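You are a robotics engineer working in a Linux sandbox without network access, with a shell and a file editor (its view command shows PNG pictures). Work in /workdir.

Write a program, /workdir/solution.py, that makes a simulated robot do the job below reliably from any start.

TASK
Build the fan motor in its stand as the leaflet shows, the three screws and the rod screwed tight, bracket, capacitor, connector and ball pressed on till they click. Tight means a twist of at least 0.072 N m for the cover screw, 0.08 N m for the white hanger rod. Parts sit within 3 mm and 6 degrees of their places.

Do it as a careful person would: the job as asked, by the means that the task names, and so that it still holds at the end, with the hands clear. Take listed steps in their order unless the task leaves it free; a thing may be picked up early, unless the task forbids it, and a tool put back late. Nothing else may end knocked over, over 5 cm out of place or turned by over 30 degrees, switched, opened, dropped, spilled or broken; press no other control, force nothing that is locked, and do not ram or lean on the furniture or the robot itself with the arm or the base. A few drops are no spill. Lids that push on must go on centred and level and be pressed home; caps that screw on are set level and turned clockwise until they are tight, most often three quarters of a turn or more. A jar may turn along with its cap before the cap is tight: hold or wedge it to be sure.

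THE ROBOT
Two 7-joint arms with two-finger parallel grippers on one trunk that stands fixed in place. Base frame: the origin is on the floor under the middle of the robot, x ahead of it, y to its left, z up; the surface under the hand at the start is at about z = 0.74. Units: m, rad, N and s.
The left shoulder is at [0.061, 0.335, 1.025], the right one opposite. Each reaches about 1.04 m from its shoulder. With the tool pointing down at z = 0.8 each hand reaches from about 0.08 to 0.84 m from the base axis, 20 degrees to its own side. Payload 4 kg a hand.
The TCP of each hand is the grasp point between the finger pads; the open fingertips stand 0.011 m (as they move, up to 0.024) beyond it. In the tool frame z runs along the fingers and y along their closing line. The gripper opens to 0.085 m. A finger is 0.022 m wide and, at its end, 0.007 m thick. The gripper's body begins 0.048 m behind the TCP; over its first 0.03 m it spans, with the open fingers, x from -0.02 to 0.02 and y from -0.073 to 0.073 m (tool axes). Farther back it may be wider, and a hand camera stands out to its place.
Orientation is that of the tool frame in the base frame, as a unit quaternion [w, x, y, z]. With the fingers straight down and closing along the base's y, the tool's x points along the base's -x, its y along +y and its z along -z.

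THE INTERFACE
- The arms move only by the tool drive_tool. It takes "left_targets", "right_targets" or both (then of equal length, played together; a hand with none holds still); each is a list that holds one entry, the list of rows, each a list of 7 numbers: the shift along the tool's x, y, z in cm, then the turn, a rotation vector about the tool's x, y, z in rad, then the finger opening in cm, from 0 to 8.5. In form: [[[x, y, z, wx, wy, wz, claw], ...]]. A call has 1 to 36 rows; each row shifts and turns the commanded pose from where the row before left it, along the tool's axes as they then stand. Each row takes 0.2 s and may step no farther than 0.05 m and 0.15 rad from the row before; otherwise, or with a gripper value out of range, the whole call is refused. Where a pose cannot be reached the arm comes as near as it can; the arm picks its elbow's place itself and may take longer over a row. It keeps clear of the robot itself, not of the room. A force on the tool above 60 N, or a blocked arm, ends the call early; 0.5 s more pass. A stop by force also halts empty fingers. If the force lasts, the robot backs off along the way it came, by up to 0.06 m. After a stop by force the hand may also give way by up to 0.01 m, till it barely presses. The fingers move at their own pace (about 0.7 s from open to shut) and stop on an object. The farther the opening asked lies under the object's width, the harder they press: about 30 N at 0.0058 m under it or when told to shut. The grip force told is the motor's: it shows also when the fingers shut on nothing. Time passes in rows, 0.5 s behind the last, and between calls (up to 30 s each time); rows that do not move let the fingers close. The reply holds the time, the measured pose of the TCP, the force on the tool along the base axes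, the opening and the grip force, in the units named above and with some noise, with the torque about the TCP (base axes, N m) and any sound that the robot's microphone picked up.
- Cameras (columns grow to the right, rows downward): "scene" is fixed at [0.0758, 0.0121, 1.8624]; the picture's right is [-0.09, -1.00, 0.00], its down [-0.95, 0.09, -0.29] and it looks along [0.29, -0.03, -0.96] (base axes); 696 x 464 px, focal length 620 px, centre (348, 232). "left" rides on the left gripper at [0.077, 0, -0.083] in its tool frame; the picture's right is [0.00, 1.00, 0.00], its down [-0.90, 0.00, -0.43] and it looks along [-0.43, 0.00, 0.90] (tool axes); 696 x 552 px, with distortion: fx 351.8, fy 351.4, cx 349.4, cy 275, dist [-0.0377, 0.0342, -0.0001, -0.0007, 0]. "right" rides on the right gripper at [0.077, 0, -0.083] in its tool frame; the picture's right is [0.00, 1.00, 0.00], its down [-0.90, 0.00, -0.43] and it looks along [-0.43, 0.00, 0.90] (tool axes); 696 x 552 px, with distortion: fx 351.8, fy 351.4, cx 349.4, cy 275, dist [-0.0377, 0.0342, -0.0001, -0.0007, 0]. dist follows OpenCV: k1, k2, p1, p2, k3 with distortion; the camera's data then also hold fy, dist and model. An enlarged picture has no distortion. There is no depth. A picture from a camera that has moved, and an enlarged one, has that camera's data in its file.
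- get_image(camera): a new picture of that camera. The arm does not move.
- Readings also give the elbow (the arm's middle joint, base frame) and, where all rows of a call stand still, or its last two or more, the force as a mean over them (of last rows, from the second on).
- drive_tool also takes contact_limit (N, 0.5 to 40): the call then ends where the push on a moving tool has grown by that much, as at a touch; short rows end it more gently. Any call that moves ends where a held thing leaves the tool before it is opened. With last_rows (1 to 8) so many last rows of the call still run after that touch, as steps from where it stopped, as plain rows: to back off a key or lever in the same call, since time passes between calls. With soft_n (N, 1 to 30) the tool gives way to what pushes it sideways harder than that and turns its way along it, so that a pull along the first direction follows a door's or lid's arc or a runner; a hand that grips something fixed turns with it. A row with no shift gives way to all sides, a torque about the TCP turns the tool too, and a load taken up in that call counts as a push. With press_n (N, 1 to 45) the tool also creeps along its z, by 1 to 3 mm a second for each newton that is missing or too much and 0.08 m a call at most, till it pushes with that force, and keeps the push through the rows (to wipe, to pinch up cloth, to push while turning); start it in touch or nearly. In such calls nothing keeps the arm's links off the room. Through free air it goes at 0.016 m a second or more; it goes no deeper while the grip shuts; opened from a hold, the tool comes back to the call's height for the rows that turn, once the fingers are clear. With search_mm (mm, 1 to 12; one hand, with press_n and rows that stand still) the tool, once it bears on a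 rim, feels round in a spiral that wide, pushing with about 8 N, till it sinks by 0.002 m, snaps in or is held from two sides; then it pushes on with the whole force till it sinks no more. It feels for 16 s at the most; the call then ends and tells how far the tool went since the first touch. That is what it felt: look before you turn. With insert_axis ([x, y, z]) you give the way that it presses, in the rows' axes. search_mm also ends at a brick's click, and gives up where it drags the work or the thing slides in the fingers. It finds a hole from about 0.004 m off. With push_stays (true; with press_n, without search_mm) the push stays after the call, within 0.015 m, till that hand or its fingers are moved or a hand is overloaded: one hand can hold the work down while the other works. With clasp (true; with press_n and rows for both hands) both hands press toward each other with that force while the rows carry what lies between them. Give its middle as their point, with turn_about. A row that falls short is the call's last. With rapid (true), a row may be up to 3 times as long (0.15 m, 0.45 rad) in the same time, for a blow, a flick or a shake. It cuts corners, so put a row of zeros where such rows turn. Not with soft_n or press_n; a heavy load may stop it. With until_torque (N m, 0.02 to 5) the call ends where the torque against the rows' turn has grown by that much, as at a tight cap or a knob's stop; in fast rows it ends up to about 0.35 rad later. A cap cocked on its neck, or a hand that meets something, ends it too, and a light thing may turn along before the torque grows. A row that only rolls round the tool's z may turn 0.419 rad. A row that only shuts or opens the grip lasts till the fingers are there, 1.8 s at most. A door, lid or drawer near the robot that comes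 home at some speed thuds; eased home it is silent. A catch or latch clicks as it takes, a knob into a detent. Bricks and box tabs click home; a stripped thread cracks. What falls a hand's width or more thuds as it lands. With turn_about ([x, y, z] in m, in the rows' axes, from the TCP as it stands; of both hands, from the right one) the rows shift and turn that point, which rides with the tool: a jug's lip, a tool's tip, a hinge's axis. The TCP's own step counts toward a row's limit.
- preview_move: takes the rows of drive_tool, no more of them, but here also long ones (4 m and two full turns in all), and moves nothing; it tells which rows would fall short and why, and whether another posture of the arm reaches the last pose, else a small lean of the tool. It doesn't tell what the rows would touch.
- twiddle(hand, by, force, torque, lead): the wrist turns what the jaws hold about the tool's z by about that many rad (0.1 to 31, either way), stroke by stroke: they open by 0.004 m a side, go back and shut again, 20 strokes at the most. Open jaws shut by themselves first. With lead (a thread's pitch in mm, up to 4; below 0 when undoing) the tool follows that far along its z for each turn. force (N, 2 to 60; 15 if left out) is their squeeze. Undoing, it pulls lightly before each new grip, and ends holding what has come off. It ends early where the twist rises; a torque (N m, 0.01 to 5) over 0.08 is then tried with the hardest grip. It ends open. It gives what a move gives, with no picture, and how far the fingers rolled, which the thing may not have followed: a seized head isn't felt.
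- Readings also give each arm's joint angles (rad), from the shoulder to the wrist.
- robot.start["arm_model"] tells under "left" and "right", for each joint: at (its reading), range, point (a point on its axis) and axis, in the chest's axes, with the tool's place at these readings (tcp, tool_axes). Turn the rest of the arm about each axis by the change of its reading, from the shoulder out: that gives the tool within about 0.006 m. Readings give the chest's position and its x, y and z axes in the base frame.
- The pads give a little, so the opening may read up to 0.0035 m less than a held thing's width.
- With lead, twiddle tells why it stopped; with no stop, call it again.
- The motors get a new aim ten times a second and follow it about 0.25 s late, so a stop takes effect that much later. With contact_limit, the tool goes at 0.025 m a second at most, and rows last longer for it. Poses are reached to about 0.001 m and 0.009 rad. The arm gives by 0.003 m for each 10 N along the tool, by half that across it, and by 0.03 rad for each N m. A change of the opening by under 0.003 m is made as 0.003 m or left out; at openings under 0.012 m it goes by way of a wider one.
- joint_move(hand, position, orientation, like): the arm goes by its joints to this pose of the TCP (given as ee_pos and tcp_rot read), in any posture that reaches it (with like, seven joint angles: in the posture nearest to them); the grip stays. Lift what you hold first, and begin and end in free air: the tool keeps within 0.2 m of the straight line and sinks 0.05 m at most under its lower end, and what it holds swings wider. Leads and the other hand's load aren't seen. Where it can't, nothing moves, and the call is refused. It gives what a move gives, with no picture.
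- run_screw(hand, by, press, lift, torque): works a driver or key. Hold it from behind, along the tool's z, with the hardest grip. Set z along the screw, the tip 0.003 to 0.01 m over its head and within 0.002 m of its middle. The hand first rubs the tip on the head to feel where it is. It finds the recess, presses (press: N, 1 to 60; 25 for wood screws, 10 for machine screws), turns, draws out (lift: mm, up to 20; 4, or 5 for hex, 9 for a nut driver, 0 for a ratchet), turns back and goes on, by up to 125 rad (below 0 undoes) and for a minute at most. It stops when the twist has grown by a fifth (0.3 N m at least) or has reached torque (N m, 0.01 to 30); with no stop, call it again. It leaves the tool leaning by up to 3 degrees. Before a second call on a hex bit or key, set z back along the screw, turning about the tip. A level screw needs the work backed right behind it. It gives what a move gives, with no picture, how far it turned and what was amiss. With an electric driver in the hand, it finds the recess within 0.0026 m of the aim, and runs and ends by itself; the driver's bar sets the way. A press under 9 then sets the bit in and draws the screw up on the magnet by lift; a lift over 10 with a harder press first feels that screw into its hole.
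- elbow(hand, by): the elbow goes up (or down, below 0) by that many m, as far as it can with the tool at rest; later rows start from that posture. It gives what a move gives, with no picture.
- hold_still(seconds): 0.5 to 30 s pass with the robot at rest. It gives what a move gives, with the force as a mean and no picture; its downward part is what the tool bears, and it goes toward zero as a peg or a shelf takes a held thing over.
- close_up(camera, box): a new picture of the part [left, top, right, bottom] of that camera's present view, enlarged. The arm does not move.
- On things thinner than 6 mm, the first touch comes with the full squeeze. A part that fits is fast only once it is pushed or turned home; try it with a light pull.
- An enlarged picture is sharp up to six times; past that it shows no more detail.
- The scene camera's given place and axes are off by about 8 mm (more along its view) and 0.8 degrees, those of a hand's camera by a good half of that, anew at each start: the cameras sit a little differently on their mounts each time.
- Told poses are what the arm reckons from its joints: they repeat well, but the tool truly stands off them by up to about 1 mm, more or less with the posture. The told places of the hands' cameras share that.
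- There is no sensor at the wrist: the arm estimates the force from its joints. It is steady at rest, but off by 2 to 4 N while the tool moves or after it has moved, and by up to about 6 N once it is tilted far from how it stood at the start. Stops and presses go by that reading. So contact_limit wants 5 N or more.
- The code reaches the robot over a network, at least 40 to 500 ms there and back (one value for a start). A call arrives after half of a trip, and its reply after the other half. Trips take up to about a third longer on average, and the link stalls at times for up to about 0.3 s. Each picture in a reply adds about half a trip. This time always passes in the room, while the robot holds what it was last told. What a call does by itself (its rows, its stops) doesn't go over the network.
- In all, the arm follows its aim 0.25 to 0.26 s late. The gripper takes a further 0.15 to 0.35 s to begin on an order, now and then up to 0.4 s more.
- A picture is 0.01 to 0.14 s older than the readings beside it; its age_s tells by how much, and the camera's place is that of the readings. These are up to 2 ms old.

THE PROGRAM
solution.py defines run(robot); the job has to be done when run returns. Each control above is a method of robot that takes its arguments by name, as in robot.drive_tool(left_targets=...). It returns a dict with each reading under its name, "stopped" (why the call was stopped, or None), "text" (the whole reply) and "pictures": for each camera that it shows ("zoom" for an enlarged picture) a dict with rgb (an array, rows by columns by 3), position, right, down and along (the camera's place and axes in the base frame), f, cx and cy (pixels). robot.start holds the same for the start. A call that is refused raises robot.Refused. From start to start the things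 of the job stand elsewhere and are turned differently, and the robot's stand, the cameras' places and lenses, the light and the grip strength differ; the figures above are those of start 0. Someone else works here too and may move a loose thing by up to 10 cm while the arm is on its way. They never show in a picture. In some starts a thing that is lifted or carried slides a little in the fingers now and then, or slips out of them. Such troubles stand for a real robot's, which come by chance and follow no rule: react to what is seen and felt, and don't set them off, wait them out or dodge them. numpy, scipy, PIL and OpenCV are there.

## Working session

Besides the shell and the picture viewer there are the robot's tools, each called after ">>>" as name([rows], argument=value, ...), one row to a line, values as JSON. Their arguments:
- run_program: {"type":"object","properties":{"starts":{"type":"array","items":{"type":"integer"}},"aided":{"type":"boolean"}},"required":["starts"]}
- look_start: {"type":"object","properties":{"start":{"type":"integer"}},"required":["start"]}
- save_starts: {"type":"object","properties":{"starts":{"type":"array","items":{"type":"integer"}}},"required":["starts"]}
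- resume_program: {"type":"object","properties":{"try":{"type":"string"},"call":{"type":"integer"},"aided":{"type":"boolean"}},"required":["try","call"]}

Start 0 reads:
clock: 0.0
left_ee_pos: [0.445, 0.1133, 1.0725]
left_tcp_rot: [-0.001, 0.0, 1.0, 0.0]
left_force: [0.0, 0.0, 0.0]
left_moment: [0.0, 0.0, 0.0]
left_opening: 0.0851
left_gripper_force: 0.1
left_joint angles: [0.244, 0.344, -0.387, 1.381, 0.129, 1.443, 2.513]
left_elbow: [0.197, 0.3021, 1.422]
right_ee_pos: [0.4052, -0.3631, 1.0959]
right_tcp_rot: [0.0, 0.002, 1.0, -0.001]
right_force: [0.0, 0.0, 0.0]
right_moment: [0.0, 0.0, 0.0]
right_opening: 0.0851
right_gripper_force: 0.2
right_joint angles: [1.932, -0.616, 1.304, 1.639, 0.595, 1.667, 2.519]
right_elbow: [0.1541, -0.5491, 1.3719]
chest position: [0.0001, -0.0001, 1.0248]
chest axes: [[1.0, 0.0004, 0.0], [-0.0004, 1.0, 0.0], [0.0, 0.0, 1.0]]
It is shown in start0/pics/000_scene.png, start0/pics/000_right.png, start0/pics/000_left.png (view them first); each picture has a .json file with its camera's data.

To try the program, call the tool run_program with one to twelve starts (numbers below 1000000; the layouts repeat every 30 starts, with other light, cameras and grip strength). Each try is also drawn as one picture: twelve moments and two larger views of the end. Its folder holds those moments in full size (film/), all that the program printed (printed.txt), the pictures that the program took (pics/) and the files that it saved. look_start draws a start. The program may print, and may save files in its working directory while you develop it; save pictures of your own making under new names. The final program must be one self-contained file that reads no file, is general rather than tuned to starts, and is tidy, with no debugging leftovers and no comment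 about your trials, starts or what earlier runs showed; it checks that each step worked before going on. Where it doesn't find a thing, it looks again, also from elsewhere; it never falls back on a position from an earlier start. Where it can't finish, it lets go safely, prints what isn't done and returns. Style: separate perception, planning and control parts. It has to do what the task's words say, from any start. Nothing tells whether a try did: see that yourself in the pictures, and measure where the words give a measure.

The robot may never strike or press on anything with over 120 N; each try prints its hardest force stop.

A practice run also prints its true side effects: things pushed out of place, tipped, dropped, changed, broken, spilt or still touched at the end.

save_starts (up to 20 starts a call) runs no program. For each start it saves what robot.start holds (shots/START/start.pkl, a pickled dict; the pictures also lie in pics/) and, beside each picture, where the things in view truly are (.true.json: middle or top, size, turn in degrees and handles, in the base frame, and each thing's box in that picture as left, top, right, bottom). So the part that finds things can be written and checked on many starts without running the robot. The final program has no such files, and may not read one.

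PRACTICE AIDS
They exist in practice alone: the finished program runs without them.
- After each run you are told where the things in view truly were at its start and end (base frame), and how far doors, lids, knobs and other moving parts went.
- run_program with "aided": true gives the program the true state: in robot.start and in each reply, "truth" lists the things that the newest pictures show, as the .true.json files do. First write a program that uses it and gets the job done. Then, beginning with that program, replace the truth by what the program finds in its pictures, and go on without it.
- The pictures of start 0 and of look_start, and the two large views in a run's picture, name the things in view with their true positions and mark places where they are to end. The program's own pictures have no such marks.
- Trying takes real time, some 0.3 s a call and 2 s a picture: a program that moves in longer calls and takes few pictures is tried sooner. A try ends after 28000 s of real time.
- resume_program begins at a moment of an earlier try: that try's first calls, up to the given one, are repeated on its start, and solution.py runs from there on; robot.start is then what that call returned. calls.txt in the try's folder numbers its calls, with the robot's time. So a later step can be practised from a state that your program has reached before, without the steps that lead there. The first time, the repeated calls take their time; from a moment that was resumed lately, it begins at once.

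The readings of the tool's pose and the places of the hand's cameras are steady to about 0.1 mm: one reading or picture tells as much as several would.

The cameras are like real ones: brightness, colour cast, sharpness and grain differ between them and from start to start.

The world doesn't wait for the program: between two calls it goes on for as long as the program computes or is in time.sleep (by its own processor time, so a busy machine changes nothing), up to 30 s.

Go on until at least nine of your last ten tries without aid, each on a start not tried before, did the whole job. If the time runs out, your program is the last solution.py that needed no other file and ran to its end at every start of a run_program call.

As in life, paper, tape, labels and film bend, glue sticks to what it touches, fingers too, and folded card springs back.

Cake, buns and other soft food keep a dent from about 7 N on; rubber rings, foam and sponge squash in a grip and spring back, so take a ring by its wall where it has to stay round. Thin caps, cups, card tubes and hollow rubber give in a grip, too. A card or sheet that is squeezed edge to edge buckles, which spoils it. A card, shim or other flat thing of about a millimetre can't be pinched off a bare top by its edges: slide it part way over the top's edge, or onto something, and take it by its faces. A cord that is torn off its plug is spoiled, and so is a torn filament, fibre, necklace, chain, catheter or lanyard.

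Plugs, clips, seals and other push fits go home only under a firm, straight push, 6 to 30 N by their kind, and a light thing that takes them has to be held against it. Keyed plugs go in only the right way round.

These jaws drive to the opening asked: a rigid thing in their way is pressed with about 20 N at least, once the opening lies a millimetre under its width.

```bash
cd /workdir; ls -laR . | head -50; nproc; free -g; python3 -V; cat start0/pics/*.json
```

```text
.:
total 16
drwxr-xr-x  4 agent agent 4096 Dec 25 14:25 .
drwxr-xr-x 22 root  root  4096 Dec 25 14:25 ..
drwxr-xr-x  2 agent agent 4096 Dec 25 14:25 pics
drwxr-xr-x  3 agent agent 4096 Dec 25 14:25 start0

./pics:
total 8
drwxr-xr-x 2 agent agent 4096 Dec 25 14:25 .
drwxr-xr-x 4 agent agent 4096 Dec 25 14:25 ..

./start0:
total 12
drwxr-xr-x 3 agent agent 4096 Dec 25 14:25 .
drwxr-xr-x 4 agent agent 4096 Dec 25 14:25 ..
drwxr-xr-x 2 agent agent 4096 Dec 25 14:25 pics

./start0/pics:
total 1548
drwxr-xr-x 2 agent agent   4096 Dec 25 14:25 .
drwxr-xr-x 3 agent agent   4096 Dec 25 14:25 ..
-rw-r--r-- 1 agent agent    274 Jan  1  1970 000_left.json
-rw-r--r-- 1 agent agent 513028 Jan  1  1970 000_left.png
-rw-r--r-- 1 agent agent    275 Jan  1  1970 000_right.json
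-rw-r--r-- 1 agent agent 566473 Jan  1  1970 000_right.png
-rw-r--r-- 1 agent agent    198 Jan  1  1970 000_scene.json
-rw-r--r-- 1 agent agent 475474 Jan  1  1970 000_scene.png
2
               total        used        free      shared  buff/cache   available
Mem:               3           0           3           0           0           3
Swap:              0           0           0
Python 3.13.15
{"position": [0.368, 0.1127, 1.1549], "right": [0.0013, 1.0, -0.0001], "down": [0.9036, -0.001, 0.4285], "along": [0.4285, -0.0006, -0.9036], "f": 351.8, "cx": 349.4, "cy": 275.0, "fy": 351.4, "dist": [-0.0377, 0.0342, -0.0001, -0.0007, 0], "model": "radial", "age_s": 0.05}{"position": [0.3284, -0.363, 1.1795], "right": [0.0047, 1.0, -0.0011], "down": [0.9026, -0.0037, 0.4306], "along": [0.4306, -0.003, -0.9026], "f": 351.8, "cx": 349.4, "cy": 275.0, "fy": 351.4, "dist": [-0.0377, 0.0342, -0.0001, -0.0007, 0], "model": "radial", "age_s": 0.02}{"position": [0.0758, 0.0121, 1.8624], "right": [-0.0944, -0.9955, 0.0], "down": [-0.9537, 0.0905, -0.2867], "along": [0.2854, -0.0271, -0.958], "f": 620.5, "cx": 348.0, "cy": 232.0, "age_s": 0.021}
```

View /workdir/start0/pics/000_scene.png

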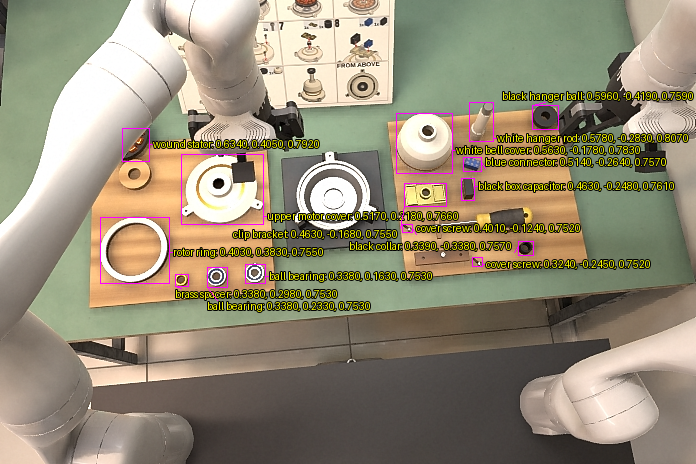

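View /workdir/start0/pics/000_right.png

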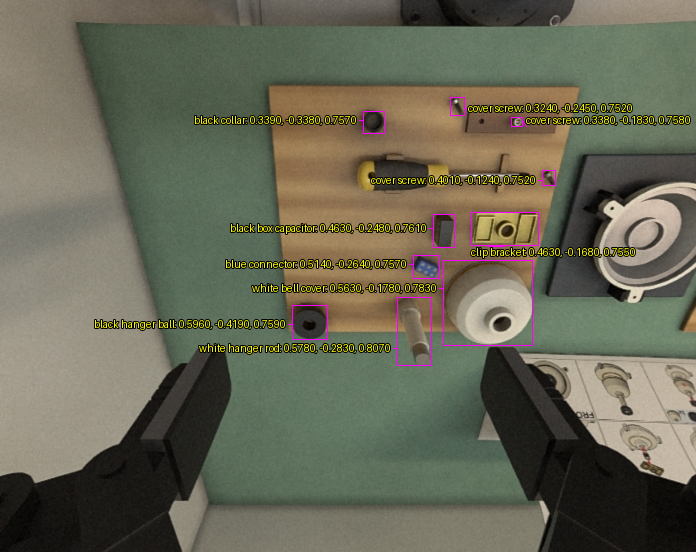

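View /workdir/start0/pics/000_left.png

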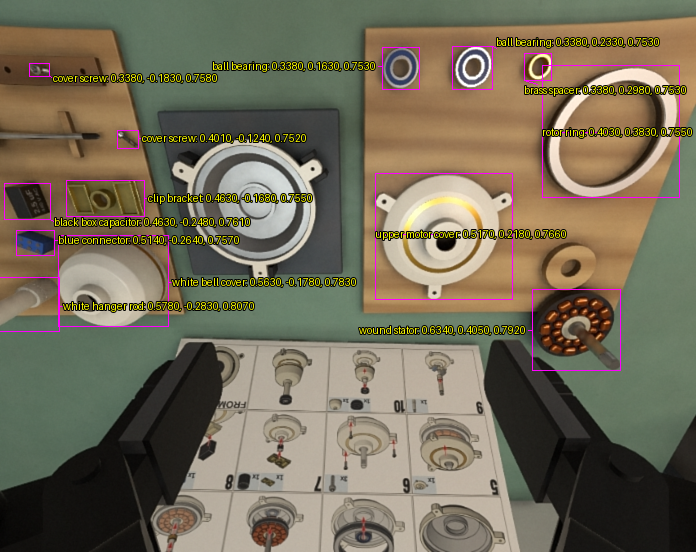

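>>> save_starts(starts=[0,1,2,3,4,5,6,7,8,9,10,11,12,13,14])

```text
shots/0: start.pkl, pics/000_scene.true.json, pics/000_right.true.json, pics/000_left.true.json
shots/1: start.pkl, pics/000_scene.true.json, pics/000_right.true.json, pics/000_left.true.json
shots/2: start.pkl, pics/000_scene.true.json, pics/000_right.true.json, pics/000_left.true.json
shots/3: start.pkl, pics/000_scene.true.json, pics/000_right.true.json, pics/000_left.true.json
shots/4: start.pkl, pics/000_scene.true.json, pics/000_right.true.json, pics/000_left.true.json
shots/5: start.pkl, pics/000_scene.true.json, pics/000_right.true.json, pics/000_left.true.json
shots/6: start.pkl, pics/000_scene.true.json, pics/000_right.true.json, pics/000_left.true.json
shots/7: start.pkl, pics/000_scene.true.json, pics/000_right.true.json, pics/000_left.true.json
shots/8: start.pkl, pics/000_scene.true.json, pics/000_right.true.json, pics/000_left.true.json
shots/9: start.pkl, pics/000_scene.true.json, pics/000_right.true.json, pics/000_left.true.json
shots/10: start.pkl, pics/000_scene.true.json, pics/000_right.true.json, pics/000_left.true.json
shots/11: start.pkl, pics/000_scene.true.json, pics/000_right.true.json, pics/000_left.true.json
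shots/12: start.pkl, pics/000_scene.true.json, pics/000_right.true.json, pics/000_left.true.json
shots/13: start.pkl, pics/000_scene.true.json, pics/000_right.true.json, pics/000_left.true.json
shots/14: start.pkl, pics/000_scene.true.json, pics/000_right.true.json, pics/000_left.true.json
```

>>> look_start(start=1)

```text
clock: 0.0
left_ee_pos: [0.4489, 0.3057, 1.1007]
left_tcp_rot: [0.0, -0.002, 1.0, -0.001]
left_force: [0.0, 0.0, 0.0]
left_moment: [0.0, 0.0, 0.0]
left_opening: 0.0853
left_gripper_force: 0.0
left_joint angles: [-0.764, 0.401, -1.229, 1.452, 0.375, 1.548, 2.693]
left_elbow: [0.1681, 0.4467, 1.4152]
right_ee_pos: [0.5112, -0.1839, 1.0178]
right_tcp_rot: [0.0, -0.001, 1.0, 0.0]
right_force: [0.0, 0.0, 0.0]
right_moment: [0.0, 0.0, 0.0]
right_opening: 0.0853
right_gripper_force: 0.1
right_joint angles: [-0.171, 0.539, -0.805, 1.396, 0.387, 1.368, 2.503]
right_elbow: [0.2679, -0.3731, 1.3882]
chest position: [0.0002, 0.0, 1.0247]
chest axes: [[1.0, 0.0, 0.0], [0.0, 1.0, 0.0], [0.0, 0.0, 1.0]]
pictures: runs/002_start1/pics/000_scene.png, runs/002_start1/pics/000_right.png, runs/002_start1/pics/000_left.png
```

```bash
cd /workdir; ls -R shots/0 runs; for f in shots/0/pics/*.true.json; do echo $f; cat $f; echo; done; python3 -c "
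import pickle
d=pickle.load(open('shots/0/start.pkl','rb'))
for k,v in d.items():
    if k=='pictures':
        for c,p in v.items(): print(c,{a:(b.shape if a=='rgb' else b) for a,b in p.items()})
    else: print(k,repr(v))
"; pip list 2>/dev/null
```

```text
runs:
002_start1

runs/002_start1:
pics

runs/002_start1/pics:
000_left.json
000_left.png
000_right.json
000_right.png
000_scene.json
000_scene.png

shots/0:
pics
start.pkl

shots/0/pics:
000_left.json
000_left.png
000_left.true.json
000_right.json
000_right.png
000_right.true.json
000_scene.json
000_scene.png
000_scene.true.json
shots/0/pics/000_left.true.json
{"time_s": 0.0, "things": [{"name": "ball bearing", "centre": [0.338, 0.163, 0.753], "size": [0.035, 0.035, 0.011], "yaw": -90.0, "tilt": 0, "foot_top_z": [0.748, 0.759], "box": [382, 47, 419, 89]}, {"name": "rotor ring", "centre": [0.403, 0.383, 0.755], "size": [0.124, 0.124, 0.014], "yaw": -90.0, "tilt": 0, "foot_top_z": [0.748, 0.762], "box": [542, 65, 679, 197]}, {"name": "wound stator", "centre": [0.634, 0.405, 0.792], "size": [0.1, 0.1, 0.104], "yaw": 64.0, "tilt": 0, "foot_top_z": [0.74, 0.844], "box": [532, 289, 620, 370]}, {"name": "brass spacer", "centre": [0.338, 0.298, 0.753], "size": [0.022, 0.021, 0.01], "yaw": -90.0, "tilt": 0, "foot_top_z": [0.748, 0.758], "box": [524, 53, 551, 80]}, {"name": "ball bearing", "centre": [0.338, 0.233, 0.753], "size": [0.035, 0.035, 0.011], "yaw": -90.0, "tilt": 0, "foot_top_z": [0.748, 0.759], "box": [452, 46, 492, 89]}, {"name": "upper motor cover", "centre": [0.517, 0.218, 0.766], "size": [0.154, 0.154, 0.037], "yaw": -90.0, "tilt": 0, "foot_top_z": [0.748, 0.785], "box": [375, 173, 512, 299]}, {"name": "black collar", "centre": [0.339, -0.338, 0.757], "size": [0.022, 0.021, 0.018], "yaw": 119.0, "tilt": 0, "foot_top_z":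 [0.748, 0.766]}, {"name": "white bell cover", "centre": [0.563, -0.178, 0.783], "size": [0.11, 0.11, 0.07], "yaw": -90.0, "tilt": 0, "foot_top_z": [0.748, 0.818], "box": [58, 235, 168, 326]}, {"name": "cover screw", "centre": [0.401, -0.124, 0.752], "size": [0.009, 0.009, 0.02], "yaw": 44.0, "tilt": 81, "foot_top_z": [0.745, 0.758], "box": [117, 130, 138, 148]}, {"name": "cover screw", "centre": [0.338, -0.183, 0.758], "size": [0.009, 0.009, 0.02], "yaw": -90.0, "tilt": 0, "foot_top_z": [0.748, 0.768], "box": [29, 63, 49, 76]}, {"name": "cover screw", "centre": [0.324, -0.245, 0.752], "size": [0.009, 0.009, 0.02], "yaw": 39.0, "tilt": 81, "foot_top_z": [0.745, 0.758]}, {"name": "clip bracket", "centre": [0.463, -0.168, 0.755], "size": [0.076, 0.04, 0.014], "yaw": -90.0, "tilt": 0, "foot_top_z": [0.748, 0.762], "box": [66, 180, 144, 216]}, {"name": "black box capacitor", "centre": [0.463, -0.248, 0.761], "size": [0.016, 0.034, 0.026], "yaw": -90.0, "tilt": 0, "foot_top_z": [0.748, 0.774], "box": [4, 183, 50, 219]}, {"name": "blue connector", "centre": [0.514, -0.264, 0.757], "size": [0.016, 0.028, 0.018], "yaw": -25.0, "tilt": 0, "foot_top_z": [0.748, 0.766], "box": [16, 230, 54, 255]}, {"name": "white hanger rod", "centre": [0.578, -0.283, 0.807], "size": [0.028, 0.028, 0.118], "yaw": -90.0, "tilt": 0, "foot_top_z": [0.748, 0.866], "box": [-10, 277, 59, 331]}, {"name": "black hanger ball", "centre": [0.596, -0.419, 0.759], "size": [0.047, 0.047, 0.022], "yaw": -119.0, "tilt": 0, "foot_top_z": [0.748, 0.77]}]}
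shots/0/pics/000_right.true.json
{"time_s": 0.0, "things": [{"name": "ball bearing", "centre": [0.338, 0.163, 0.753], "size": [0.035, 0.035, 0.011], "yaw": -90.0, "tilt": 0, "foot_top_z": [0.748, 0.759]}, {"name": "rotor ring", "centre": [0.403, 0.383, 0.755], "size": [0.124, 0.124, 0.014], "yaw": -90.0, "tilt": 0, "foot_top_z": [0.748, 0.762]}, {"name": "wound stator", "centre": [0.634, 0.405, 0.792], "size": [0.1, 0.1, 0.104], "yaw": 64.0, "tilt": 0, "foot_top_z": [0.74, 0.844]}, {"name": "brass spacer", "centre": [0.338, 0.298, 0.753], "size": [0.022, 0.021, 0.01], "yaw": -90.0, "tilt": 0, "foot_top_z": [0.748, 0.758]}, {"name": "ball bearing", "centre": [0.338, 0.233, 0.753], "size": [0.035, 0.035, 0.011], "yaw": -90.0, "tilt": 0, "foot_top_z": [0.748, 0.759]}, {"name": "upper motor cover", "centre": [0.517, 0.218, 0.766], "size": [0.154, 0.154, 0.037], "yaw": -90.0, "tilt": 0, "foot_top_z": [0.748, 0.785]}, {"name": "black collar", "centre": [0.339, -0.338, 0.757], "size": [0.022, 0.021, 0.018], "yaw": 119.0, "tilt": 0, "foot_top_z": [0.748, 0.766], "box": [363, 111, 384, 133]}, {"name": "white bell cover", "centre": [0.563, -0.178, 0.783], "size": [0.11, 0.11, 0.07], "yaw": -90.0, "tilt": 0, "foot_top_z": [0.748, 0.818], "box": [443, 260, 532, 345]}, {"name": "cover screw", "centre": [0.401, -0.124, 0.752], "size": [0.009, 0.009, 0.02], "yaw": 44.0, "tilt": 81, "foot_top_z": [0.745, 0.758], "box": [542, 170, 555, 185]}, {"name": "cover screw", "centre": [0.338, -0.183, 0.758], "size": [0.009, 0.009, 0.02], "yaw": -90.0, "tilt": 0, "foot_top_z": [0.748, 0.768], "box": [511, 117, 522, 126]}, {"name": "cover screw", "centre": [0.324, -0.245, 0.752], "size": [0.009, 0.009, 0.02], "yaw": 39.0, "tilt": 81, "foot_top_z": [0.745, 0.758], "box": [450, 97, 464, 115]}, {"name":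 "clip bracket", "centre": [0.463, -0.168, 0.755], "size": [0.076, 0.04, 0.014], "yaw": -90.0, "tilt": 0, "foot_top_z": [0.748, 0.762], "box": [471, 212, 538, 245]}, {"name": "black box capacitor", "centre": [0.463, -0.248, 0.761], "size": [0.016, 0.034, 0.026], "yaw": -90.0, "tilt": 0, "foot_top_z": [0.748, 0.774], "box": [433, 214, 454, 247]}, {"name": "blue connector", "centre": [0.514, -0.264, 0.757], "size": [0.016, 0.028, 0.018], "yaw": -25.0, "tilt": 0, "foot_top_z": [0.748, 0.766], "box": [413, 255, 439, 278]}, {"name": "white hanger rod", "centre": [0.578, -0.283, 0.807], "size": [0.028, 0.028, 0.118], "yaw": -90.0, "tilt": 0, "foot_top_z": [0.748, 0.866], "box": [397, 297, 431, 365]}, {"name": "black hanger ball", "centre": [0.596, -0.419, 0.759], "size": [0.047, 0.047, 0.022], "yaw": -119.0, "tilt": 0, "foot_top_z": [0.748, 0.77], "box": [292, 305, 327, 339]}]}
shots/0/pics/000_scene.true.json
{"time_s": 0.0, "things": [{"name": "ball bearing", "centre": [0.338, 0.163, 0.753], "size": [0.035, 0.035, 0.011], "yaw": -90.0, "tilt": 0, "foot_top_z": [0.748, 0.759], "box": [245, 264, 265, 283]}, {"name": "rotor ring", "centre": [0.403, 0.383, 0.755], "size": [0.124, 0.124, 0.014], "yaw": -90.0, "tilt": 0, "foot_top_z": [0.748, 0.762], "box": [100, 217, 169, 283]}, {"name": "wound stator", "centre": [0.634, 0.405, 0.792], "size": [0.1, 0.1, 0.104], "yaw": 64.0, "tilt": 0, "foot_top_z": [0.74, 0.844], "box": [122, 128, 149, 161]}, {"name": "brass spacer", "centre": [0.338, 0.298, 0.753], "size": [0.022, 0.021, 0.01], "yaw": -90.0, "tilt": 0, "foot_top_z": [0.748, 0.758], "box": [175, 274, 188, 286]}, {"name": "ball bearing", "centre": [0.338, 0.233, 0.753], "size": [0.035, 0.035, 0.011], "yaw": -90.0, "tilt": 0, "foot_top_z": [0.748, 0.759], "box": [207, 267, 227, 287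]}, {"name": "upper motor cover", "centre": [0.517, 0.218, 0.766], "size": [0.154, 0.154, 0.037], "yaw": -90.0, "tilt": 0, "foot_top_z": [0.748, 0.785], "box": [181, 154, 263, 224]}, {"name": "black collar", "centre": [0.339, -0.338, 0.757], "size": [0.022, 0.021, 0.018], "yaw": 119.0, "tilt": 0, "foot_top_z": [0.748, 0.766], "box": [518, 241, 533, 255]}, {"name": "white bell cover", "centre": [0.563, -0.178, 0.783], "size": [0.11, 0.11, 0.07], "yaw": -90.0, "tilt": 0, "foot_top_z": [0.748, 0.818], "box": [396, 113, 452, 173]}, {"name": "cover screw", "centre": [0.401, -0.124, 0.752], "size": [0.009, 0.009, 0.02], "yaw": 44.0, "tilt": 81, "foot_top_z": [0.745, 0.758], "box": [402, 224, 412, 232]}, {"name": "cover screw", "centre": [0.338, -0.183, 0.758], "size": [0.009, 0.009, 0.02], "yaw": -90.0, "tilt": 0, "foot_top_z": [0.748, 0.768]}, {"name": "cover screw", "centre": [0.324, -0.245, 0.752], "size": [0.009, 0.009, 0.02], "yaw": 39.0, "tilt": 81, "foot_top_z": [0.745, 0.758], "box": [472, 257, 482, 266]}, {"name": "clip bracket", "centre": [0.463, -0.168, 0.755], "size": [0.076, 0.04, 0.014], "yaw": -90.0, "tilt": 0, "foot_top_z": [0.748, 0.762], "box": [404, 183, 446, 206]}, {"name": "black box capacitor", "centre": [0.463, -0.248, 0.761], "size": [0.016, 0.034, 0.026], "yaw": -90.0, "tilt": 0, "foot_top_z": [0.748, 0.774], "box": [461, 178, 474, 200]}, {"name": "blue connector", "centre": [0.514, -0.264, 0.757], "size": [0.016, 0.028, 0.018], "yaw": -25.0, "tilt": 0, "foot_top_z": [0.748, 0.766], "box": [463, 157, 481, 171]}, {"name": "white hanger rod", "centre": [0.578, -0.283, 0.807], "size": [0.028, 0.028, 0.118], "yaw": -90.0, "tilt": 0, "foot_top_z": [0.748, 0.866], "box": [469, 102, 493, 141]}, {"name": "black hanger ball", "centre": [0.596, -0.419, 0.759], "size":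 [0.047, 0.047, 0.022], "yaw": -119.0, "tilt": 0, "foot_top_z": [0.748, 0.77], "box": [532, 105, 558, 129]}]}
stopped None
text 'clock: 0.0\nleft_ee_pos: [0.445, 0.1133, 1.0725]\nleft_tcp_rot: [-0.001, 0.0, 1.0, 0.0]\nleft_force: [0.0, 0.0, 0.0]\nleft_moment: [0.0, 0.0, 0.0]\nleft_opening: 0.0851\nleft_gripper_force: 0.1\nleft_joint angles: [0.244, 0.344, -0.387, 1.381, 0.129, 1.443, 2.513]\nleft_elbow: [0.197, 0.3021, 1.422]\nright_ee_pos: [0.4052, -0.3631, 1.0959]\nright_tcp_rot: [0.0, 0.002, 1.0, -0.001]\nright_force: [0.0, 0.0, 0.0]\nright_moment: [0.0, 0.0, 0.0]\nright_opening: 0.0851\nright_gripper_force: 0.2\nright_joint angles: [1.932, -0.616, 1.304, 1.639, 0.595, 1.667, 2.519]\nright_elbow: [0.1541, -0.5491, 1.3719]\nchest position: [0.0001, -0.0001, 1.0248]\nchest axes: [[1.0, 0.0004, 0.0], [-0.0004, 1.0, 0.0], [0.0, 0.0, 1.0]]'
clock 0.0
left_ee_pos [0.445, 0.1133, 1.0725]
left_tcp_rot [-0.001, 0.0, 1.0, 0.0]
left_force [0.0, 0.0, 0.0]
left_moment [0.0, 0.0, 0.0]
left_opening 0.0851
left_gripper_force 0.1
left_joint angles [0.244, 0.344, -0.387, 1.381, 0.129, 1.443, 2.513]
left_elbow [0.197, 0.3021, 1.422]
right_ee_pos [0.4052, -0.3631, 1.0959]
right_tcp_rot [0.0, 0.002, 1.0, -0.001]
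right_force [0.0, 0.0, 0.0]
right_moment [0.0, 0.0, 0.0]
right_opening 0.0851
right_gripper_force 0.2
right_joint angles [1.932, -0.616, 1.304, 1.639, 0.595, 1.667, 2.519]
right_elbow [0.1541, -0.5491, 1.3719]
chest position [0.0001, -0.0001, 1.0248]
chest axes [[1.0, 0.0004, 0.0], [-0.0004, 1.0, 0.0], [0.0, 0.0, 1.0]]
scene {'position': array([0.0758, 0.0121, 1.8624]), 'right': array([-0.0944, -0.9955,  0.    ]), 'down': array([-0.9537,  0.0905, -0.2867]), 'along': array([ 0.2854, -0.0271, -0.958 ]), 'f': 620.5, 'cx': 348.0, 'cy': 232.0, 'age_s': 0.021, 'rgb': (464, 696, 3)}
right {'position': array([ 0.3284, -0.363 ,  1.1795]), 'right': array([ 0.0047,  1.    , -0.0011]), 'down': array([ 0.9026, -0.0037,  0.4306]), 'along': array([ 0.4306, -0.003 , -0.9026]), 'f': 351.8, 'cx': 349.4, 'cy': 275.0, 'fy': 351.4, 'dist': array([-0.0377,  0.0342, -0.0001, -0.0007,  0.    ]), 'model': 'radial', 'age_s': 0.02, 'rgb': (552, 696, 3)}
left {'position': array([0.368 , 0.1127, 1.1549]), 'right': array([ 1.3e-03,  1.0e+00, -1.0e-04]), 'down': array([ 0.9036, -0.001 ,  0.4285]), 'along': array([ 4.285e-01, -6.000e-04, -9.036e-01]), 'f': 351.8, 'cx': 349.4, 'cy': 275.0, 'fy': 351.4, 'dist': array([-0.0377,  0.0342, -0.0001, -0.0007,  0.    ]), 'model': 'radial', 'age_s': 0.05, 'rgb': (552, 696, 3)}
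arm_model {'left': {'at': [0.24417, 0.34435, -0.38834, 1.38056, 0.12828, 1.44286, 2.51397], 'range': [[-3.05433, 3.05433], [-2.19911, 2.19911], [-3.05433, 3.05433], [0.03491, 2.53073], [-3.05433, 3.05433], [-2.04204, 2.04204], [-3.05433, 3.05433]], 'point': [[0.06, 0.33, -0.1284], [0.0613, 0.3352, 0.0], [0.1318, 0.3242, 0.198], [0.1971, 0.3019, 0.3969], [0.3606, 0.1752, 0.3708], [0.4455, 0.1133, 0.3572], [0.4451, 0.1132, 0.1897]], 'axis': [[0.0, 0.0, -1.0], [0.2417, 0.9703, 0.0], [0.3276, -0.0816, 0.9413], [0.5695, 0.812, -0.1278], [0.8022, -0.5829, -0.1288], [0.5877, 0.8091, -0.0009], [-0.0016, 0.0, -1.0]], 'slides': [False, False, False, False, False, False, False], 'tcp': [0.4449, 0.1132, 0.0477], 'tool_axes': [[-1.0, 0.0006, 0.0016], [0.0006, 1.0, 0.0], [-0.0016, 0.0, -1.0]]}, 'right': {'at': [1.93243, -0.61593, 1.30428, 1.63939, 0.59533, 1.66696, 2.51816], 'range': [[-3.05433, 3.05433], [-2.19911, 2.19911], [-3.05433, 3.05433], [0.03491, 2.53073], [-3.05433, 3.05433], [-2.04204, 2.04204], [-3.05433, 3.05433]], 'point': [[0.06, -0.33, -0.1284], [0.065, -0.3281, 0.0], [0.114, -0.4395, 0.1717], [0.1537, -0.5491, 0.347], [0.3192, -0.4245, 0.3705], [0.4049, -0.3631, 0.3807], [0.4049, -0.3631, 0.2132]], 'axis': [[0.0, 0.0, 1.0], [-0.9353, -0.3538, 0.0], [-0.2044, 0.5404, -0.8162], [-0.5249, 0.6433, 0.5573], [-0.8103, -0.5781, -0.0959], [-0.5807, 0.8141, -0.0011], [-0.0005, 0.001, 1.0]], 'slides': [False, False, False, False, False, False, False], 'tcp': [0.405, -0.3633, 0.0712], 'tool_axes': [[-1.0, 0.0038, -0.0005], [0.0038, 1.0, -0.001], [0.0005, -0.001, -1.0]]}}
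```

View /workdir/runs/002_start1/pics/000_scene.png

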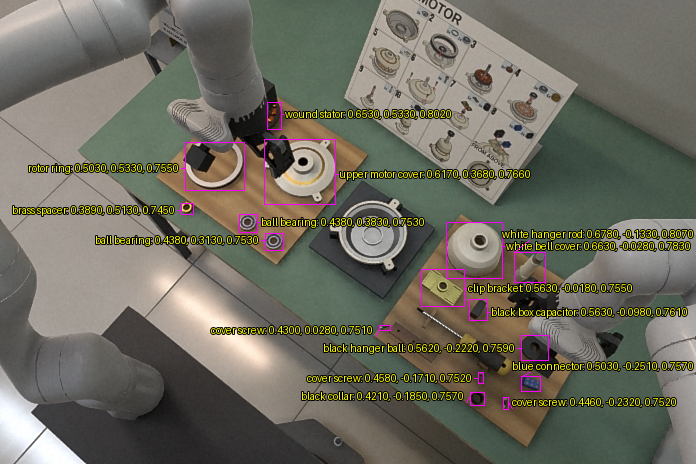

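>>> save_starts(starts=[15,16,17,18,19,20,21,22,23,24,25,26,27,28,29])

```text
shots/15: start.pkl, pics/000_scene.true.json, pics/000_right.true.json, pics/000_left.true.json
shots/16: start.pkl, pics/000_scene.true.json, pics/000_right.true.json, pics/000_left.true.json
shots/17: start.pkl, pics/000_scene.true.json, pics/000_right.true.json, pics/000_left.true.json
shots/18: start.pkl, pics/000_scene.true.json, pics/000_right.true.json, pics/000_left.true.json
shots/19: start.pkl, pics/000_scene.true.json, pics/000_right.true.json, pics/000_left.true.json
shots/20: start.pkl, pics/000_scene.true.json, pics/000_right.true.json, pics/000_left.true.json
shots/21: start.pkl, pics/000_scene.true.json, pics/000_right.true.json, pics/000_left.true.json
shots/22: start.pkl, pics/000_scene.true.json, pics/000_right.true.json, pics/000_left.true.json
shots/23: start.pkl, pics/000_scene.true.json, pics/000_right.true.json, pics/000_left.true.json
shots/24: start.pkl, pics/000_scene.true.json, pics/000_right.true.json, pics/000_left.true.json
shots/25: start.pkl, pics/000_scene.true.json, pics/000_right.true.json, pics/000_left.true.json
shots/26: start.pkl, pics/000_scene.true.json, pics/000_right.true.json, pics/000_left.true.json
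shots/27: start.pkl, pics/000_scene.true.json, pics/000_right.true.json, pics/000_left.true.json
shots/28: start.pkl, pics/000_scene.true.json, pics/000_right.true.json, pics/000_left.true.json
shots/29: start.pkl, pics/000_scene.true.json, pics/000_right.true.json, pics/000_left.true.json
```

```bash
cd /workdir; cat > tab.py <<'E'
import json,pickle,numpy as np
for s in range(30):
    t=json.load(open(f'shots/{s}/pics/000_scene.true.json'))['things']
    d=pickle.load(open(f'shots/{s}/start.pkl','rb'))
    print('== start',s,'L',d['left_ee_pos'],'R',d['right_ee_pos'],'scene',d['scene']['position'],d['scene']['f'],'lf',d['left']['f'],d['right']['f'])
    for o in sorted(t,key=lambda o:o['name']):
        print('   %-22s %s yaw %5.0f tilt %3d z %s'%(o['name'],o['centre'],o['yaw'],o['tilt'],o['foot_top_z']))
E
python3 tab.py > tab.txt; head -140 tab.txt; grep == tab.txt
```

```text
Traceback (most recent call last):
  File "/workdir/tab.py", line 5, in <module>
    print('== start',s,'L',d['left_ee_pos'],'R',d['right_ee_pos'],'scene',d['scene']['position'],d['scene']['f'],'lf',d['left']['f'],d['right']['f'])
                                                                          ~^^^^^^^^^
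KeyError: 'scene'
```

```bash
cd /workdir; cat > mont.py <<'E'
import pickle,numpy as np,cv2
for k in range(5):
    ims=[]
    for s in range(6*k,6*k+6):
        d=pickle.load(open(f'shots/{s}/start.pkl','rb'))
        im=np.ascontiguousarray(d['scene']['rgb'][:,:,::-1]); cv2.putText(im,str(s),(10,30),0,1,(0,0,255),2); ims.append(im)
    cv2.imwrite(f'pics/scenes{k}.png',np.vstack([np.hstack(ims[i:i+2]) for i in (0,2,4)]))
E
python3 mont.py; python3 -c "import cv2,scipy,numpy,PIL;print(cv2.__version__,scipy.__version__,numpy.__version__,PIL.__version__)"; python3 -c "import matplotlib" ; python3 -c "import torch"; python3 -c "import sklearn"; which gcc
```

```text
4.12.0 1.16.1 2.3.5 12.3.0Traceback (most recent call last):
  File "/workdir/mont.py", line 6, in <module>
    im=np.ascontiguousarray(d['scene']['rgb'][:,:,::-1]); cv2.putText(im,str(s),(10,30),0,1,(0,0,255),2); ims.append(im)
                            ~^^^^^^^^^
KeyError: 'scene'
Traceback (most recent call last):
  File "<string>", line 1, in <module>
    import matplotlib
ModuleNotFoundError: No module named 'matplotlib'
Traceback (most recent call last):
  File "<string>", line 1, in <module>
    import torch
ModuleNotFoundError: No module named 'torch'
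Traceback (most recent call last):
  File "<string>", line 1, in <module>
    import sklearn
ModuleNotFoundError: No module named 'sklearn'
which: no gcc in (/usr/local/sbin:/usr/local/bin:/usr/sbin:/usr/bin:/sbin:/bin)
```

```bash
cd /workdir; sed -i "s/d\['scene'\]/d['pictures']['scene']/g; s/d\['left'\]/d['pictures']['left']/g; s/d\['right'\]/d['pictures']['right']/g" tab.py mont.py; python3 tab.py > tab.txt; head -104 tab.txt; grep == tab.txt; python3 mont.py
```

```text
== start 0 L [0.445, 0.1133, 1.0725] R [0.4052, -0.3631, 1.0959] scene [0.0758 0.0121 1.8624] 620.5 lf 351.8 351.8
   ball bearing           [0.338, 0.163, 0.753] yaw   -90 tilt   0 z [0.748, 0.759]
   ball bearing           [0.338, 0.233, 0.753] yaw   -90 tilt   0 z [0.748, 0.759]
   black box capacitor    [0.463, -0.248, 0.761] yaw   -90 tilt   0 z [0.748, 0.774]
   black collar           [0.339, -0.338, 0.757] yaw   119 tilt   0 z [0.748, 0.766]
   black hanger ball      [0.596, -0.419, 0.759] yaw  -119 tilt   0 z [0.748, 0.77]
   blue connector         [0.514, -0.264, 0.757] yaw   -25 tilt   0 z [0.748, 0.766]
   brass spacer           [0.338, 0.298, 0.753] yaw   -90 tilt   0 z [0.748, 0.758]
   clip bracket           [0.463, -0.168, 0.755] yaw   -90 tilt   0 z [0.748, 0.762]
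   cover screw            [0.401, -0.124, 0.752] yaw    44 tilt  81 z [0.745, 0.758]
   cover screw            [0.338, -0.183, 0.758] yaw   -90 tilt   0 z [0.748, 0.768]
   cover screw            [0.324, -0.245, 0.752] yaw    39 tilt  81 z [0.745, 0.758]
   rotor ring             [0.403, 0.383, 0.755] yaw   -90 tilt   0 z [0.748, 0.762]
   upper motor cover      [0.517, 0.218, 0.766] yaw   -90 tilt   0 z [0.748, 0.785]
   white bell cover       [0.563, -0.178, 0.783] yaw   -90 tilt   0 z [0.748, 0.818]
   white hanger rod       [0.578, -0.283, 0.807] yaw   -90 tilt   0 z [0.748, 0.866]
   wound stator           [0.634, 0.405, 0.792] yaw    64 tilt   0 z [0.74, 0.844]
== start 1 L [0.4489, 0.3057, 1.1007] R [0.5112, -0.1839, 1.0178] scene [ 0.1923 -0.0543  1.799 ] 548.6 lf 351.8 351.8
   ball bearing           [0.438, 0.313, 0.753] yaw   -90 tilt   0 z [0.748, 0.759]
   ball bearing           [0.438, 0.383, 0.753] yaw   -90 tilt   0 z [0.748, 0.759]
   black box capacitor    [0.563, -0.098, 0.761] yaw   -90 tilt   0 z [0.748, 0.774]
   black collar           [0.421, -0.185, 0.757] yaw    21 tilt   0 z [0.748, 0.766]
   black hanger ball      [0.562, -0.222, 0.759] yaw    50 tilt   0 z [0.748, 0.77]
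   blue connector         [0.503, -0.251, 0.757] yaw    15 tilt   0 z [0.748, 0.766]
   brass spacer           [0.389, 0.513, 0.745] yaw   -25 tilt   0 z [0.74, 0.75]
   clip bracket           [0.563, -0.018, 0.755] yaw   -90 tilt   0 z [0.748, 0.762]
   cover screw            [0.458, -0.171, 0.752] yaw  -155 tilt  81 z [0.745, 0.758]
   cover screw            [0.43, 0.028, 0.751] yaw   -38 tilt  81 z [0.745, 0.758]
   cover screw            [0.446, -0.232, 0.752] yaw  -151 tilt  81 z [0.745, 0.758]
   rotor ring             [0.503, 0.533, 0.755] yaw   -90 tilt   0 z [0.748, 0.762]
   upper motor cover      [0.617, 0.368, 0.766] yaw   -90 tilt   0 z [0.748, 0.785]
   white bell cover       [0.663, -0.028, 0.783] yaw   -90 tilt   0 z [0.748, 0.818]
   white hanger rod       [0.678, -0.133, 0.807] yaw   -90 tilt   0 z [0.748, 0.866]
   wound stator           [0.653, 0.533, 0.802] yaw   -90 tilt   0 z [0.749, 0.854]
== start 2 L [0.489, 0.2372, 1.0619] R [0.5114, -0.1825, 1.0145] scene [0.1385 0.8296 1.437 ] 530.2 lf 351.8 351.8
   ball bearing           [0.438, 0.263, 0.753] yaw   -90 tilt   0 z [0.748, 0.759]
   ball bearing           [0.438, 0.333, 0.753] yaw   -90 tilt   0 z [0.748, 0.759]
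   black box capacitor    [0.443, -0.252, 0.756] yaw    84 tilt  90 z [0.748, 0.764]
   black collar           [0.413, -0.073, 0.757] yaw   139 tilt   0 z [0.748, 0.766]
   black hanger ball      [0.639, -0.287, 0.759] yaw    11 tilt   0 z [0.748, 0.77]
   blue connector         [0.567, -0.3, 0.757] yaw   -88 tilt   0 z [0.748, 0.766]
   brass spacer           [0.397, 0.471, 0.75] yaw  -136 tilt  33 z [0.738, 0.762]
   clip bracket           [0.563, -0.068, 0.755] yaw   -90 tilt   0 z [0.748, 0.762]
   cover screw            [0.551, -0.142, 0.752] yaw    83 tilt  81 z [0.745, 0.758]
   cover screw            [0.422, -0.226, 0.752] yaw   -91 tilt  81 z [0.745, 0.758]
   cover screw            [0.443, -0.199, 0.752] yaw    -3 tilt  81 z [0.745, 0.758]
   rotor ring             [0.503, 0.483, 0.755] yaw   -90 tilt   0 z [0.748, 0.762]
   upper motor cover      [0.617, 0.318, 0.766] yaw   -90 tilt   0 z [0.748, 0.785]
   white bell cover       [0.663, -0.078, 0.783] yaw   -90 tilt   0 z [0.748, 0.818]
   white hanger rod       [0.678, -0.183, 0.807] yaw   -90 tilt   0 z [0.748, 0.866]
   wound stator           [0.733, 0.475, 0.796] yaw   114 tilt  29 z [0.717, 0.876]
== start 3 L [0.447, 0.1077, 1.0806] R [0.5326, -0.2625, 0.9999] scene [ 0.1925 -0.0376  1.8322] 506.3 lf 351.8 351.8
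   ball bearing           [0.438, 0.163, 0.753] yaw   -90 tilt   0 z [0.748, 0.759]
   ball bearing           [0.438, 0.233, 0.753] yaw   -90 tilt   0 z [0.748, 0.759]
   black box capacitor    [0.49, -0.12, 0.756] yaw    88 tilt  90 z [0.748, 0.764]
   black collar           [0.438, -0.283, 0.757] yaw   -90 tilt   0 z [0.748, 0.766]
   black hanger ball      [0.578, -0.315, 0.759] yaw  -176 tilt   0 z [0.748, 0.77]
   blue connector         [0.55, -0.367, 0.757] yaw    93 tilt   0 z [0.748, 0.766]
   brass spacer           [0.413, 0.401, 0.753] yaw    99 tilt   0 z [0.748, 0.758]
   clip bracket           [0.557, -0.184, 0.755] yaw    93 tilt   0 z [0.748, 0.762]
   cover screw            [0.438, -0.148, 0.758] yaw   -90 tilt   0 z [0.748, 0.768]
   cover screw            [0.455, -0.382, 0.752] yaw  -157 tilt  81 z [0.745, 0.758]
   cover screw            [0.438, -0.218, 0.758] yaw   -90 tilt   0 z [0.748, 0.768]
   rotor ring             [0.503, 0.383, 0.755] yaw   -90 tilt   0 z [0.748, 0.762]
   upper motor cover      [0.617, 0.218, 0.766] yaw   -90 tilt   0 z [0.748, 0.785]
   white bell cover       [0.663, -0.178, 0.783] yaw   -90 tilt   0 z [0.748, 0.818]
   white hanger rod       [0.678, -0.283, 0.807] yaw   -90 tilt   0 z [0.748, 0.866]
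   wound stator           [0.732, 0.406, 0.792] yaw  -111 tilt   0 z [0.74, 0.844]
== start 4 L [0.4449, 0.1157, 1.0472] R [0.4237, -0.341, 1.0726] scene [ 0.0867 -0.0027  1.8374] 588.5 lf 351.8 351.8
   ball bearing           [0.288, 0.163, 0.753] yaw   -90 tilt   0 z [0.748, 0.759]
   ball bearing           [0.288, 0.233, 0.753] yaw   -90 tilt   0 z [0.748, 0.759]
   black box capacitor    [0.402, -0.257, 0.756] yaw  -118 tilt  90 z [0.748, 0.764]
   black collar           [0.288, -0.283, 0.757] yaw   -90 tilt   0 z [0.748, 0.766]
   black hanger ball      [0.521, -0.352, 0.759] yaw    60 tilt   0 z [0.748, 0.77]
   blue connector         [0.414, -0.412, 0.757] yaw   113 tilt   0 z [0.748, 0.766]
   brass spacer           [0.288, 0.298, 0.753] yaw   -90 tilt   0 z [0.748, 0.758]
   clip bracket           [0.413, -0.168, 0.755] yaw   -90 tilt   0 z [0.748, 0.762]
   cover screw            [0.305, -0.248, 0.752] yaw    66 tilt  81 z [0.745, 0.758]
   cover screw            [0.288, -0.183, 0.758] yaw   -90 tilt   0 z [0.748, 0.768]
   cover screw            [0.288, -0.218, 0.758] yaw   -90 tilt   0 z [0.748, 0.768]
   rotor ring             [0.353, 0.383, 0.755] yaw   -90 tilt   0 z [0.748, 0.762]
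   upper motor cover      [0.467, 0.218, 0.766] yaw   -90 tilt   0 z [0.748, 0.785]
   white bell cover       [0.513, -0.178, 0.783] yaw   -90 tilt   0 z [0.748, 0.818]
   white hanger rod       [0.528, -0.283, 0.807] yaw   -90 tilt   0 z [0.748, 0.866]
   wound stator           [0.617, 0.417, 0.792] yaw  -180 tilt   0 z [0.74, 0.844]
== start 5 L [0.5263, 0.135, 1.0314] R [0.4704, -0.2728, 1.049] scene [ 0.1378 -0.0671  1.7888] 512.9 lf 351.8 351.8
   ball bearing           [0.388, 0.213, 0.753] yaw   -90 tilt   0 z [0.748, 0.759]
   ball bearing           [0.388, 0.283, 0.753] yaw   -90 tilt   0 z [0.748, 0.759]
   black box capacitor    [0.513, -0.198, 0.761] yaw   -90 tilt   0 z [0.748, 0.774]
   black collar           [0.375, -0.32, 0.757] yaw   172 tilt   0 z [0.748, 0.766]
   black hanger ball      [0.473, -0.366, 0.759] yaw    26 tilt   0 z [0.748, 0.77]
   blue connector         [0.528, -0.304, 0.757] yaw   157 tilt   0 z [0.748, 0.766]
   brass spacer           [0.388, 0.348, 0.753] yaw   -90 tilt   0 z [0.748, 0.758]
   clip bracket           [0.513, -0.118, 0.755] yaw   -90 tilt   0 z [0.748, 0.762]
   cover screw            [0.388, -0.098, 0.758] yaw   -90 tilt   0 z [0.748, 0.768]
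   cover screw            [0.388, -0.133, 0.758] yaw   -90 tilt   0 z [0.748, 0.768]
   cover screw            [0.409, -0.268, 0.752] yaw   -52 tilt  81 z [0.745, 0.758]
   rotor ring             [0.453, 0.433, 0.755] yaw   -90 tilt   0 z [0.748, 0.762]
   upper motor cover      [0.567, 0.268, 0.766] yaw   -90 tilt   0 z [0.748, 0.785]
   white bell cover       [0.613, -0.128, 0.783] yaw   -90 tilt   0 z [0.748, 0.818]
   white hanger rod       [0.628, -0.233, 0.807] yaw   -90 tilt   0 z [0.748, 0.866]
   wound stator           [0.738, 0.397, 0.792] yaw  -175 tilt   0 z [0.74, 0.844]
== start 6 L [0.3759, -0.0077, 1.0189] R [0.4777, -0.406, 1.0626] scene [ 0.2147 -0.0123  1.8864] 600.4 lf 351.8 351.8
   ball bearing           [0.338, 0.113, 0.753] yaw   -90 tilt   0 z [0.748, 0.759]
== start 0 L [0.445, 0.1133, 1.0725] R [0.4052, -0.3631, 1.0959] scene [0.0758 0.0121 1.8624] 620.5 lf 351.8 351.8
== start 1 L [0.4489, 0.3057, 1.1007] R [0.5112, -0.1839, 1.0178] scene [ 0.1923 -0.0543  1.799 ] 548.6 lf 351.8 351.8
== start 2 L [0.489, 0.2372, 1.0619] R [0.5114, -0.1825, 1.0145] scene [0.1385 0.8296 1.437 ] 530.2 lf 351.8 351.8
== start 3 L [0.447, 0.1077, 1.0806] R [0.5326, -0.2625, 0.9999] scene [ 0.1925 -0.0376  1.8322] 506.3 lf 351.8 351.8
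== start 4 L [0.4449, 0.1157, 1.0472] R [0.4237, -0.341, 1.0726] scene [ 0.0867 -0.0027  1.8374] 588.5 lf 351.8 351.8
== start 5 L [0.5263, 0.135, 1.0314] R [0.4704, -0.2728, 1.049] scene [ 0.1378 -0.0671  1.7888] 512.9 lf 351.8 351.8
== start 6 L [0.3759, -0.0077, 1.0189] R [0.4777, -0.406, 1.0626] scene [ 0.2147 -0.0123  1.8864] 600.4 lf 351.8 351.8
== start 7 L [0.4978, 0.2181, 1.0309] R [0.5081, -0.1925, 1.0388] scene [ 0.059  -0.2805  1.6968] 442.6 lf 351.8 351.8
== start 8 L [0.4527, 0.0825, 1.0412] R [0.5243, -0.3443, 1.0034] scene [-0.0221 -0.0164  1.7985] 637.4 lf 351.8 351.8
== start 9 L [0.4776, 0.2586, 1.0146] R [0.4276, -0.1688, 1.0962] scene [ 0.034  -0.0485  1.7931] 637.4 lf 351.8 351.8
== start 10 L [0.4321, 0.1583, 1.0631] R [0.5088, -0.191, 1.0085] scene [0.3162 0.2142 1.8494] 632.0 lf 351.8 351.8
== start 11 L [0.4321, 0.1573, 1.0979] R [0.4928, -0.2291, 1.0478] scene [0.1414 0.8757 1.1634] 595.1 lf 351.8 351.8
== start 12 L [0.4472, 0.1074, 1.0318] R [0.4684, -0.2761, 1.0776] scene [0.1502 0.9332 1.1003] 621.7 lf 351.8 351.8
== start 13 L [0.444, 0.1201, 1.059] R [0.4174, -0.1924, 1.0932] scene [0.1863 0.9363 1.1346] 591.5 lf 351.8 351.8
== start 14 L [0.438, 0.1402, 1.0679] R [0.5087, -0.1916, 1.0195] scene [0.1508 0.0291 1.9064] 637.4 lf 351.8 351.8
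== start 15 L [0.4926, 0.2296, 1.0004] R [0.4527, -0.0799, 1.0302] scene [0.291  0.2291 1.8493] 569.9 lf 351.8 351.8
== start 16 L [0.508, 0.3676, 1.035] R [0.5275, -0.1277, 1.031] scene [-0.0571  0.8512  1.4189] 585.7 lf 351.8 351.8
== start 17 L [0.4592, 0.2909, 1.0979] R [0.4454, -0.1125, 1.0883] scene [0.3494 0.1796 1.8793] 586.3 lf 351.8 351.8
== start 18 L [0.4903, 0.2342, 1.0113] R [0.4321, -0.1565, 1.1015] scene [-0.0506 -0.336   1.5686] 508.0 lf 351.8 351.8
== start 19 L [0.4151, 0.1981, 1.0995] R [0.4835, -0.248, 1.075] scene [0.088  0.9637 1.0973] 629.0 lf 351.8 351.8
== start 20 L [0.5383, 0.0766, 1.0551] R [0.526, -0.3524, 1.0232] scene [0.0708 0.8555 1.0938] 610.3 lf 351.8 351.8
== start 21 L [0.5341, 0.0991, 1.0001] R [0.4639, -0.284, 1.0777] scene [ 0.1555 -0.071   1.7852] 607.7 lf 351.8 351.8
== start 22 L [0.5292, 0.1233, 1.0028] R [0.4797, -0.2554, 1.0317] scene [0.3263 0.8489 1.376 ] 497.8 lf 351.8 351.8
== start 23 L [0.454, 0.073, 1.024] R [0.5319, -0.4567, 1.0224] scene [ 0.1337 -0.0602  1.8399] 571.2 lf 351.8 351.8
== start 24 L [0.4856, 0.2432, 1.0366] R [0.4473, -0.1066, 1.0513] scene [0.268  0.2876 1.8187] 595.7 lf 351.8 351.8
== start 25 L [0.5096, 0.1898, 1.0352] R [0.4095, -0.2097, 1.0899] scene [ 0.0151 -0.0132  1.8022] 489.8 lf 351.8 351.8
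== start 26 L [0.4113, 0.2072, 1.0884] R [0.445, -0.1161, 1.1017] scene [ 0.1034 -0.0636  1.8146] 455.6 lf 351.8 351.8
== start 27 L [0.5308, 0.1148, 0.9997] R [0.4398, -0.319, 1.0913] scene [0.1523 0.7462 1.4365] 538.7 lf 351.8 351.8
== start 28 L [0.4622, 0.2856, 1.0115] R [0.4431, -0.1218, 1.0622] scene [0.0535 1.0046 1.0946] 608.6 lf 351.8 351.8
== start 29 L [0.4503, 0.095, 1.0469] R [0.519, -0.2988, 1.0246] scene [0.016  0.875  1.0808] 637.4 lf 351.8 351.8
```

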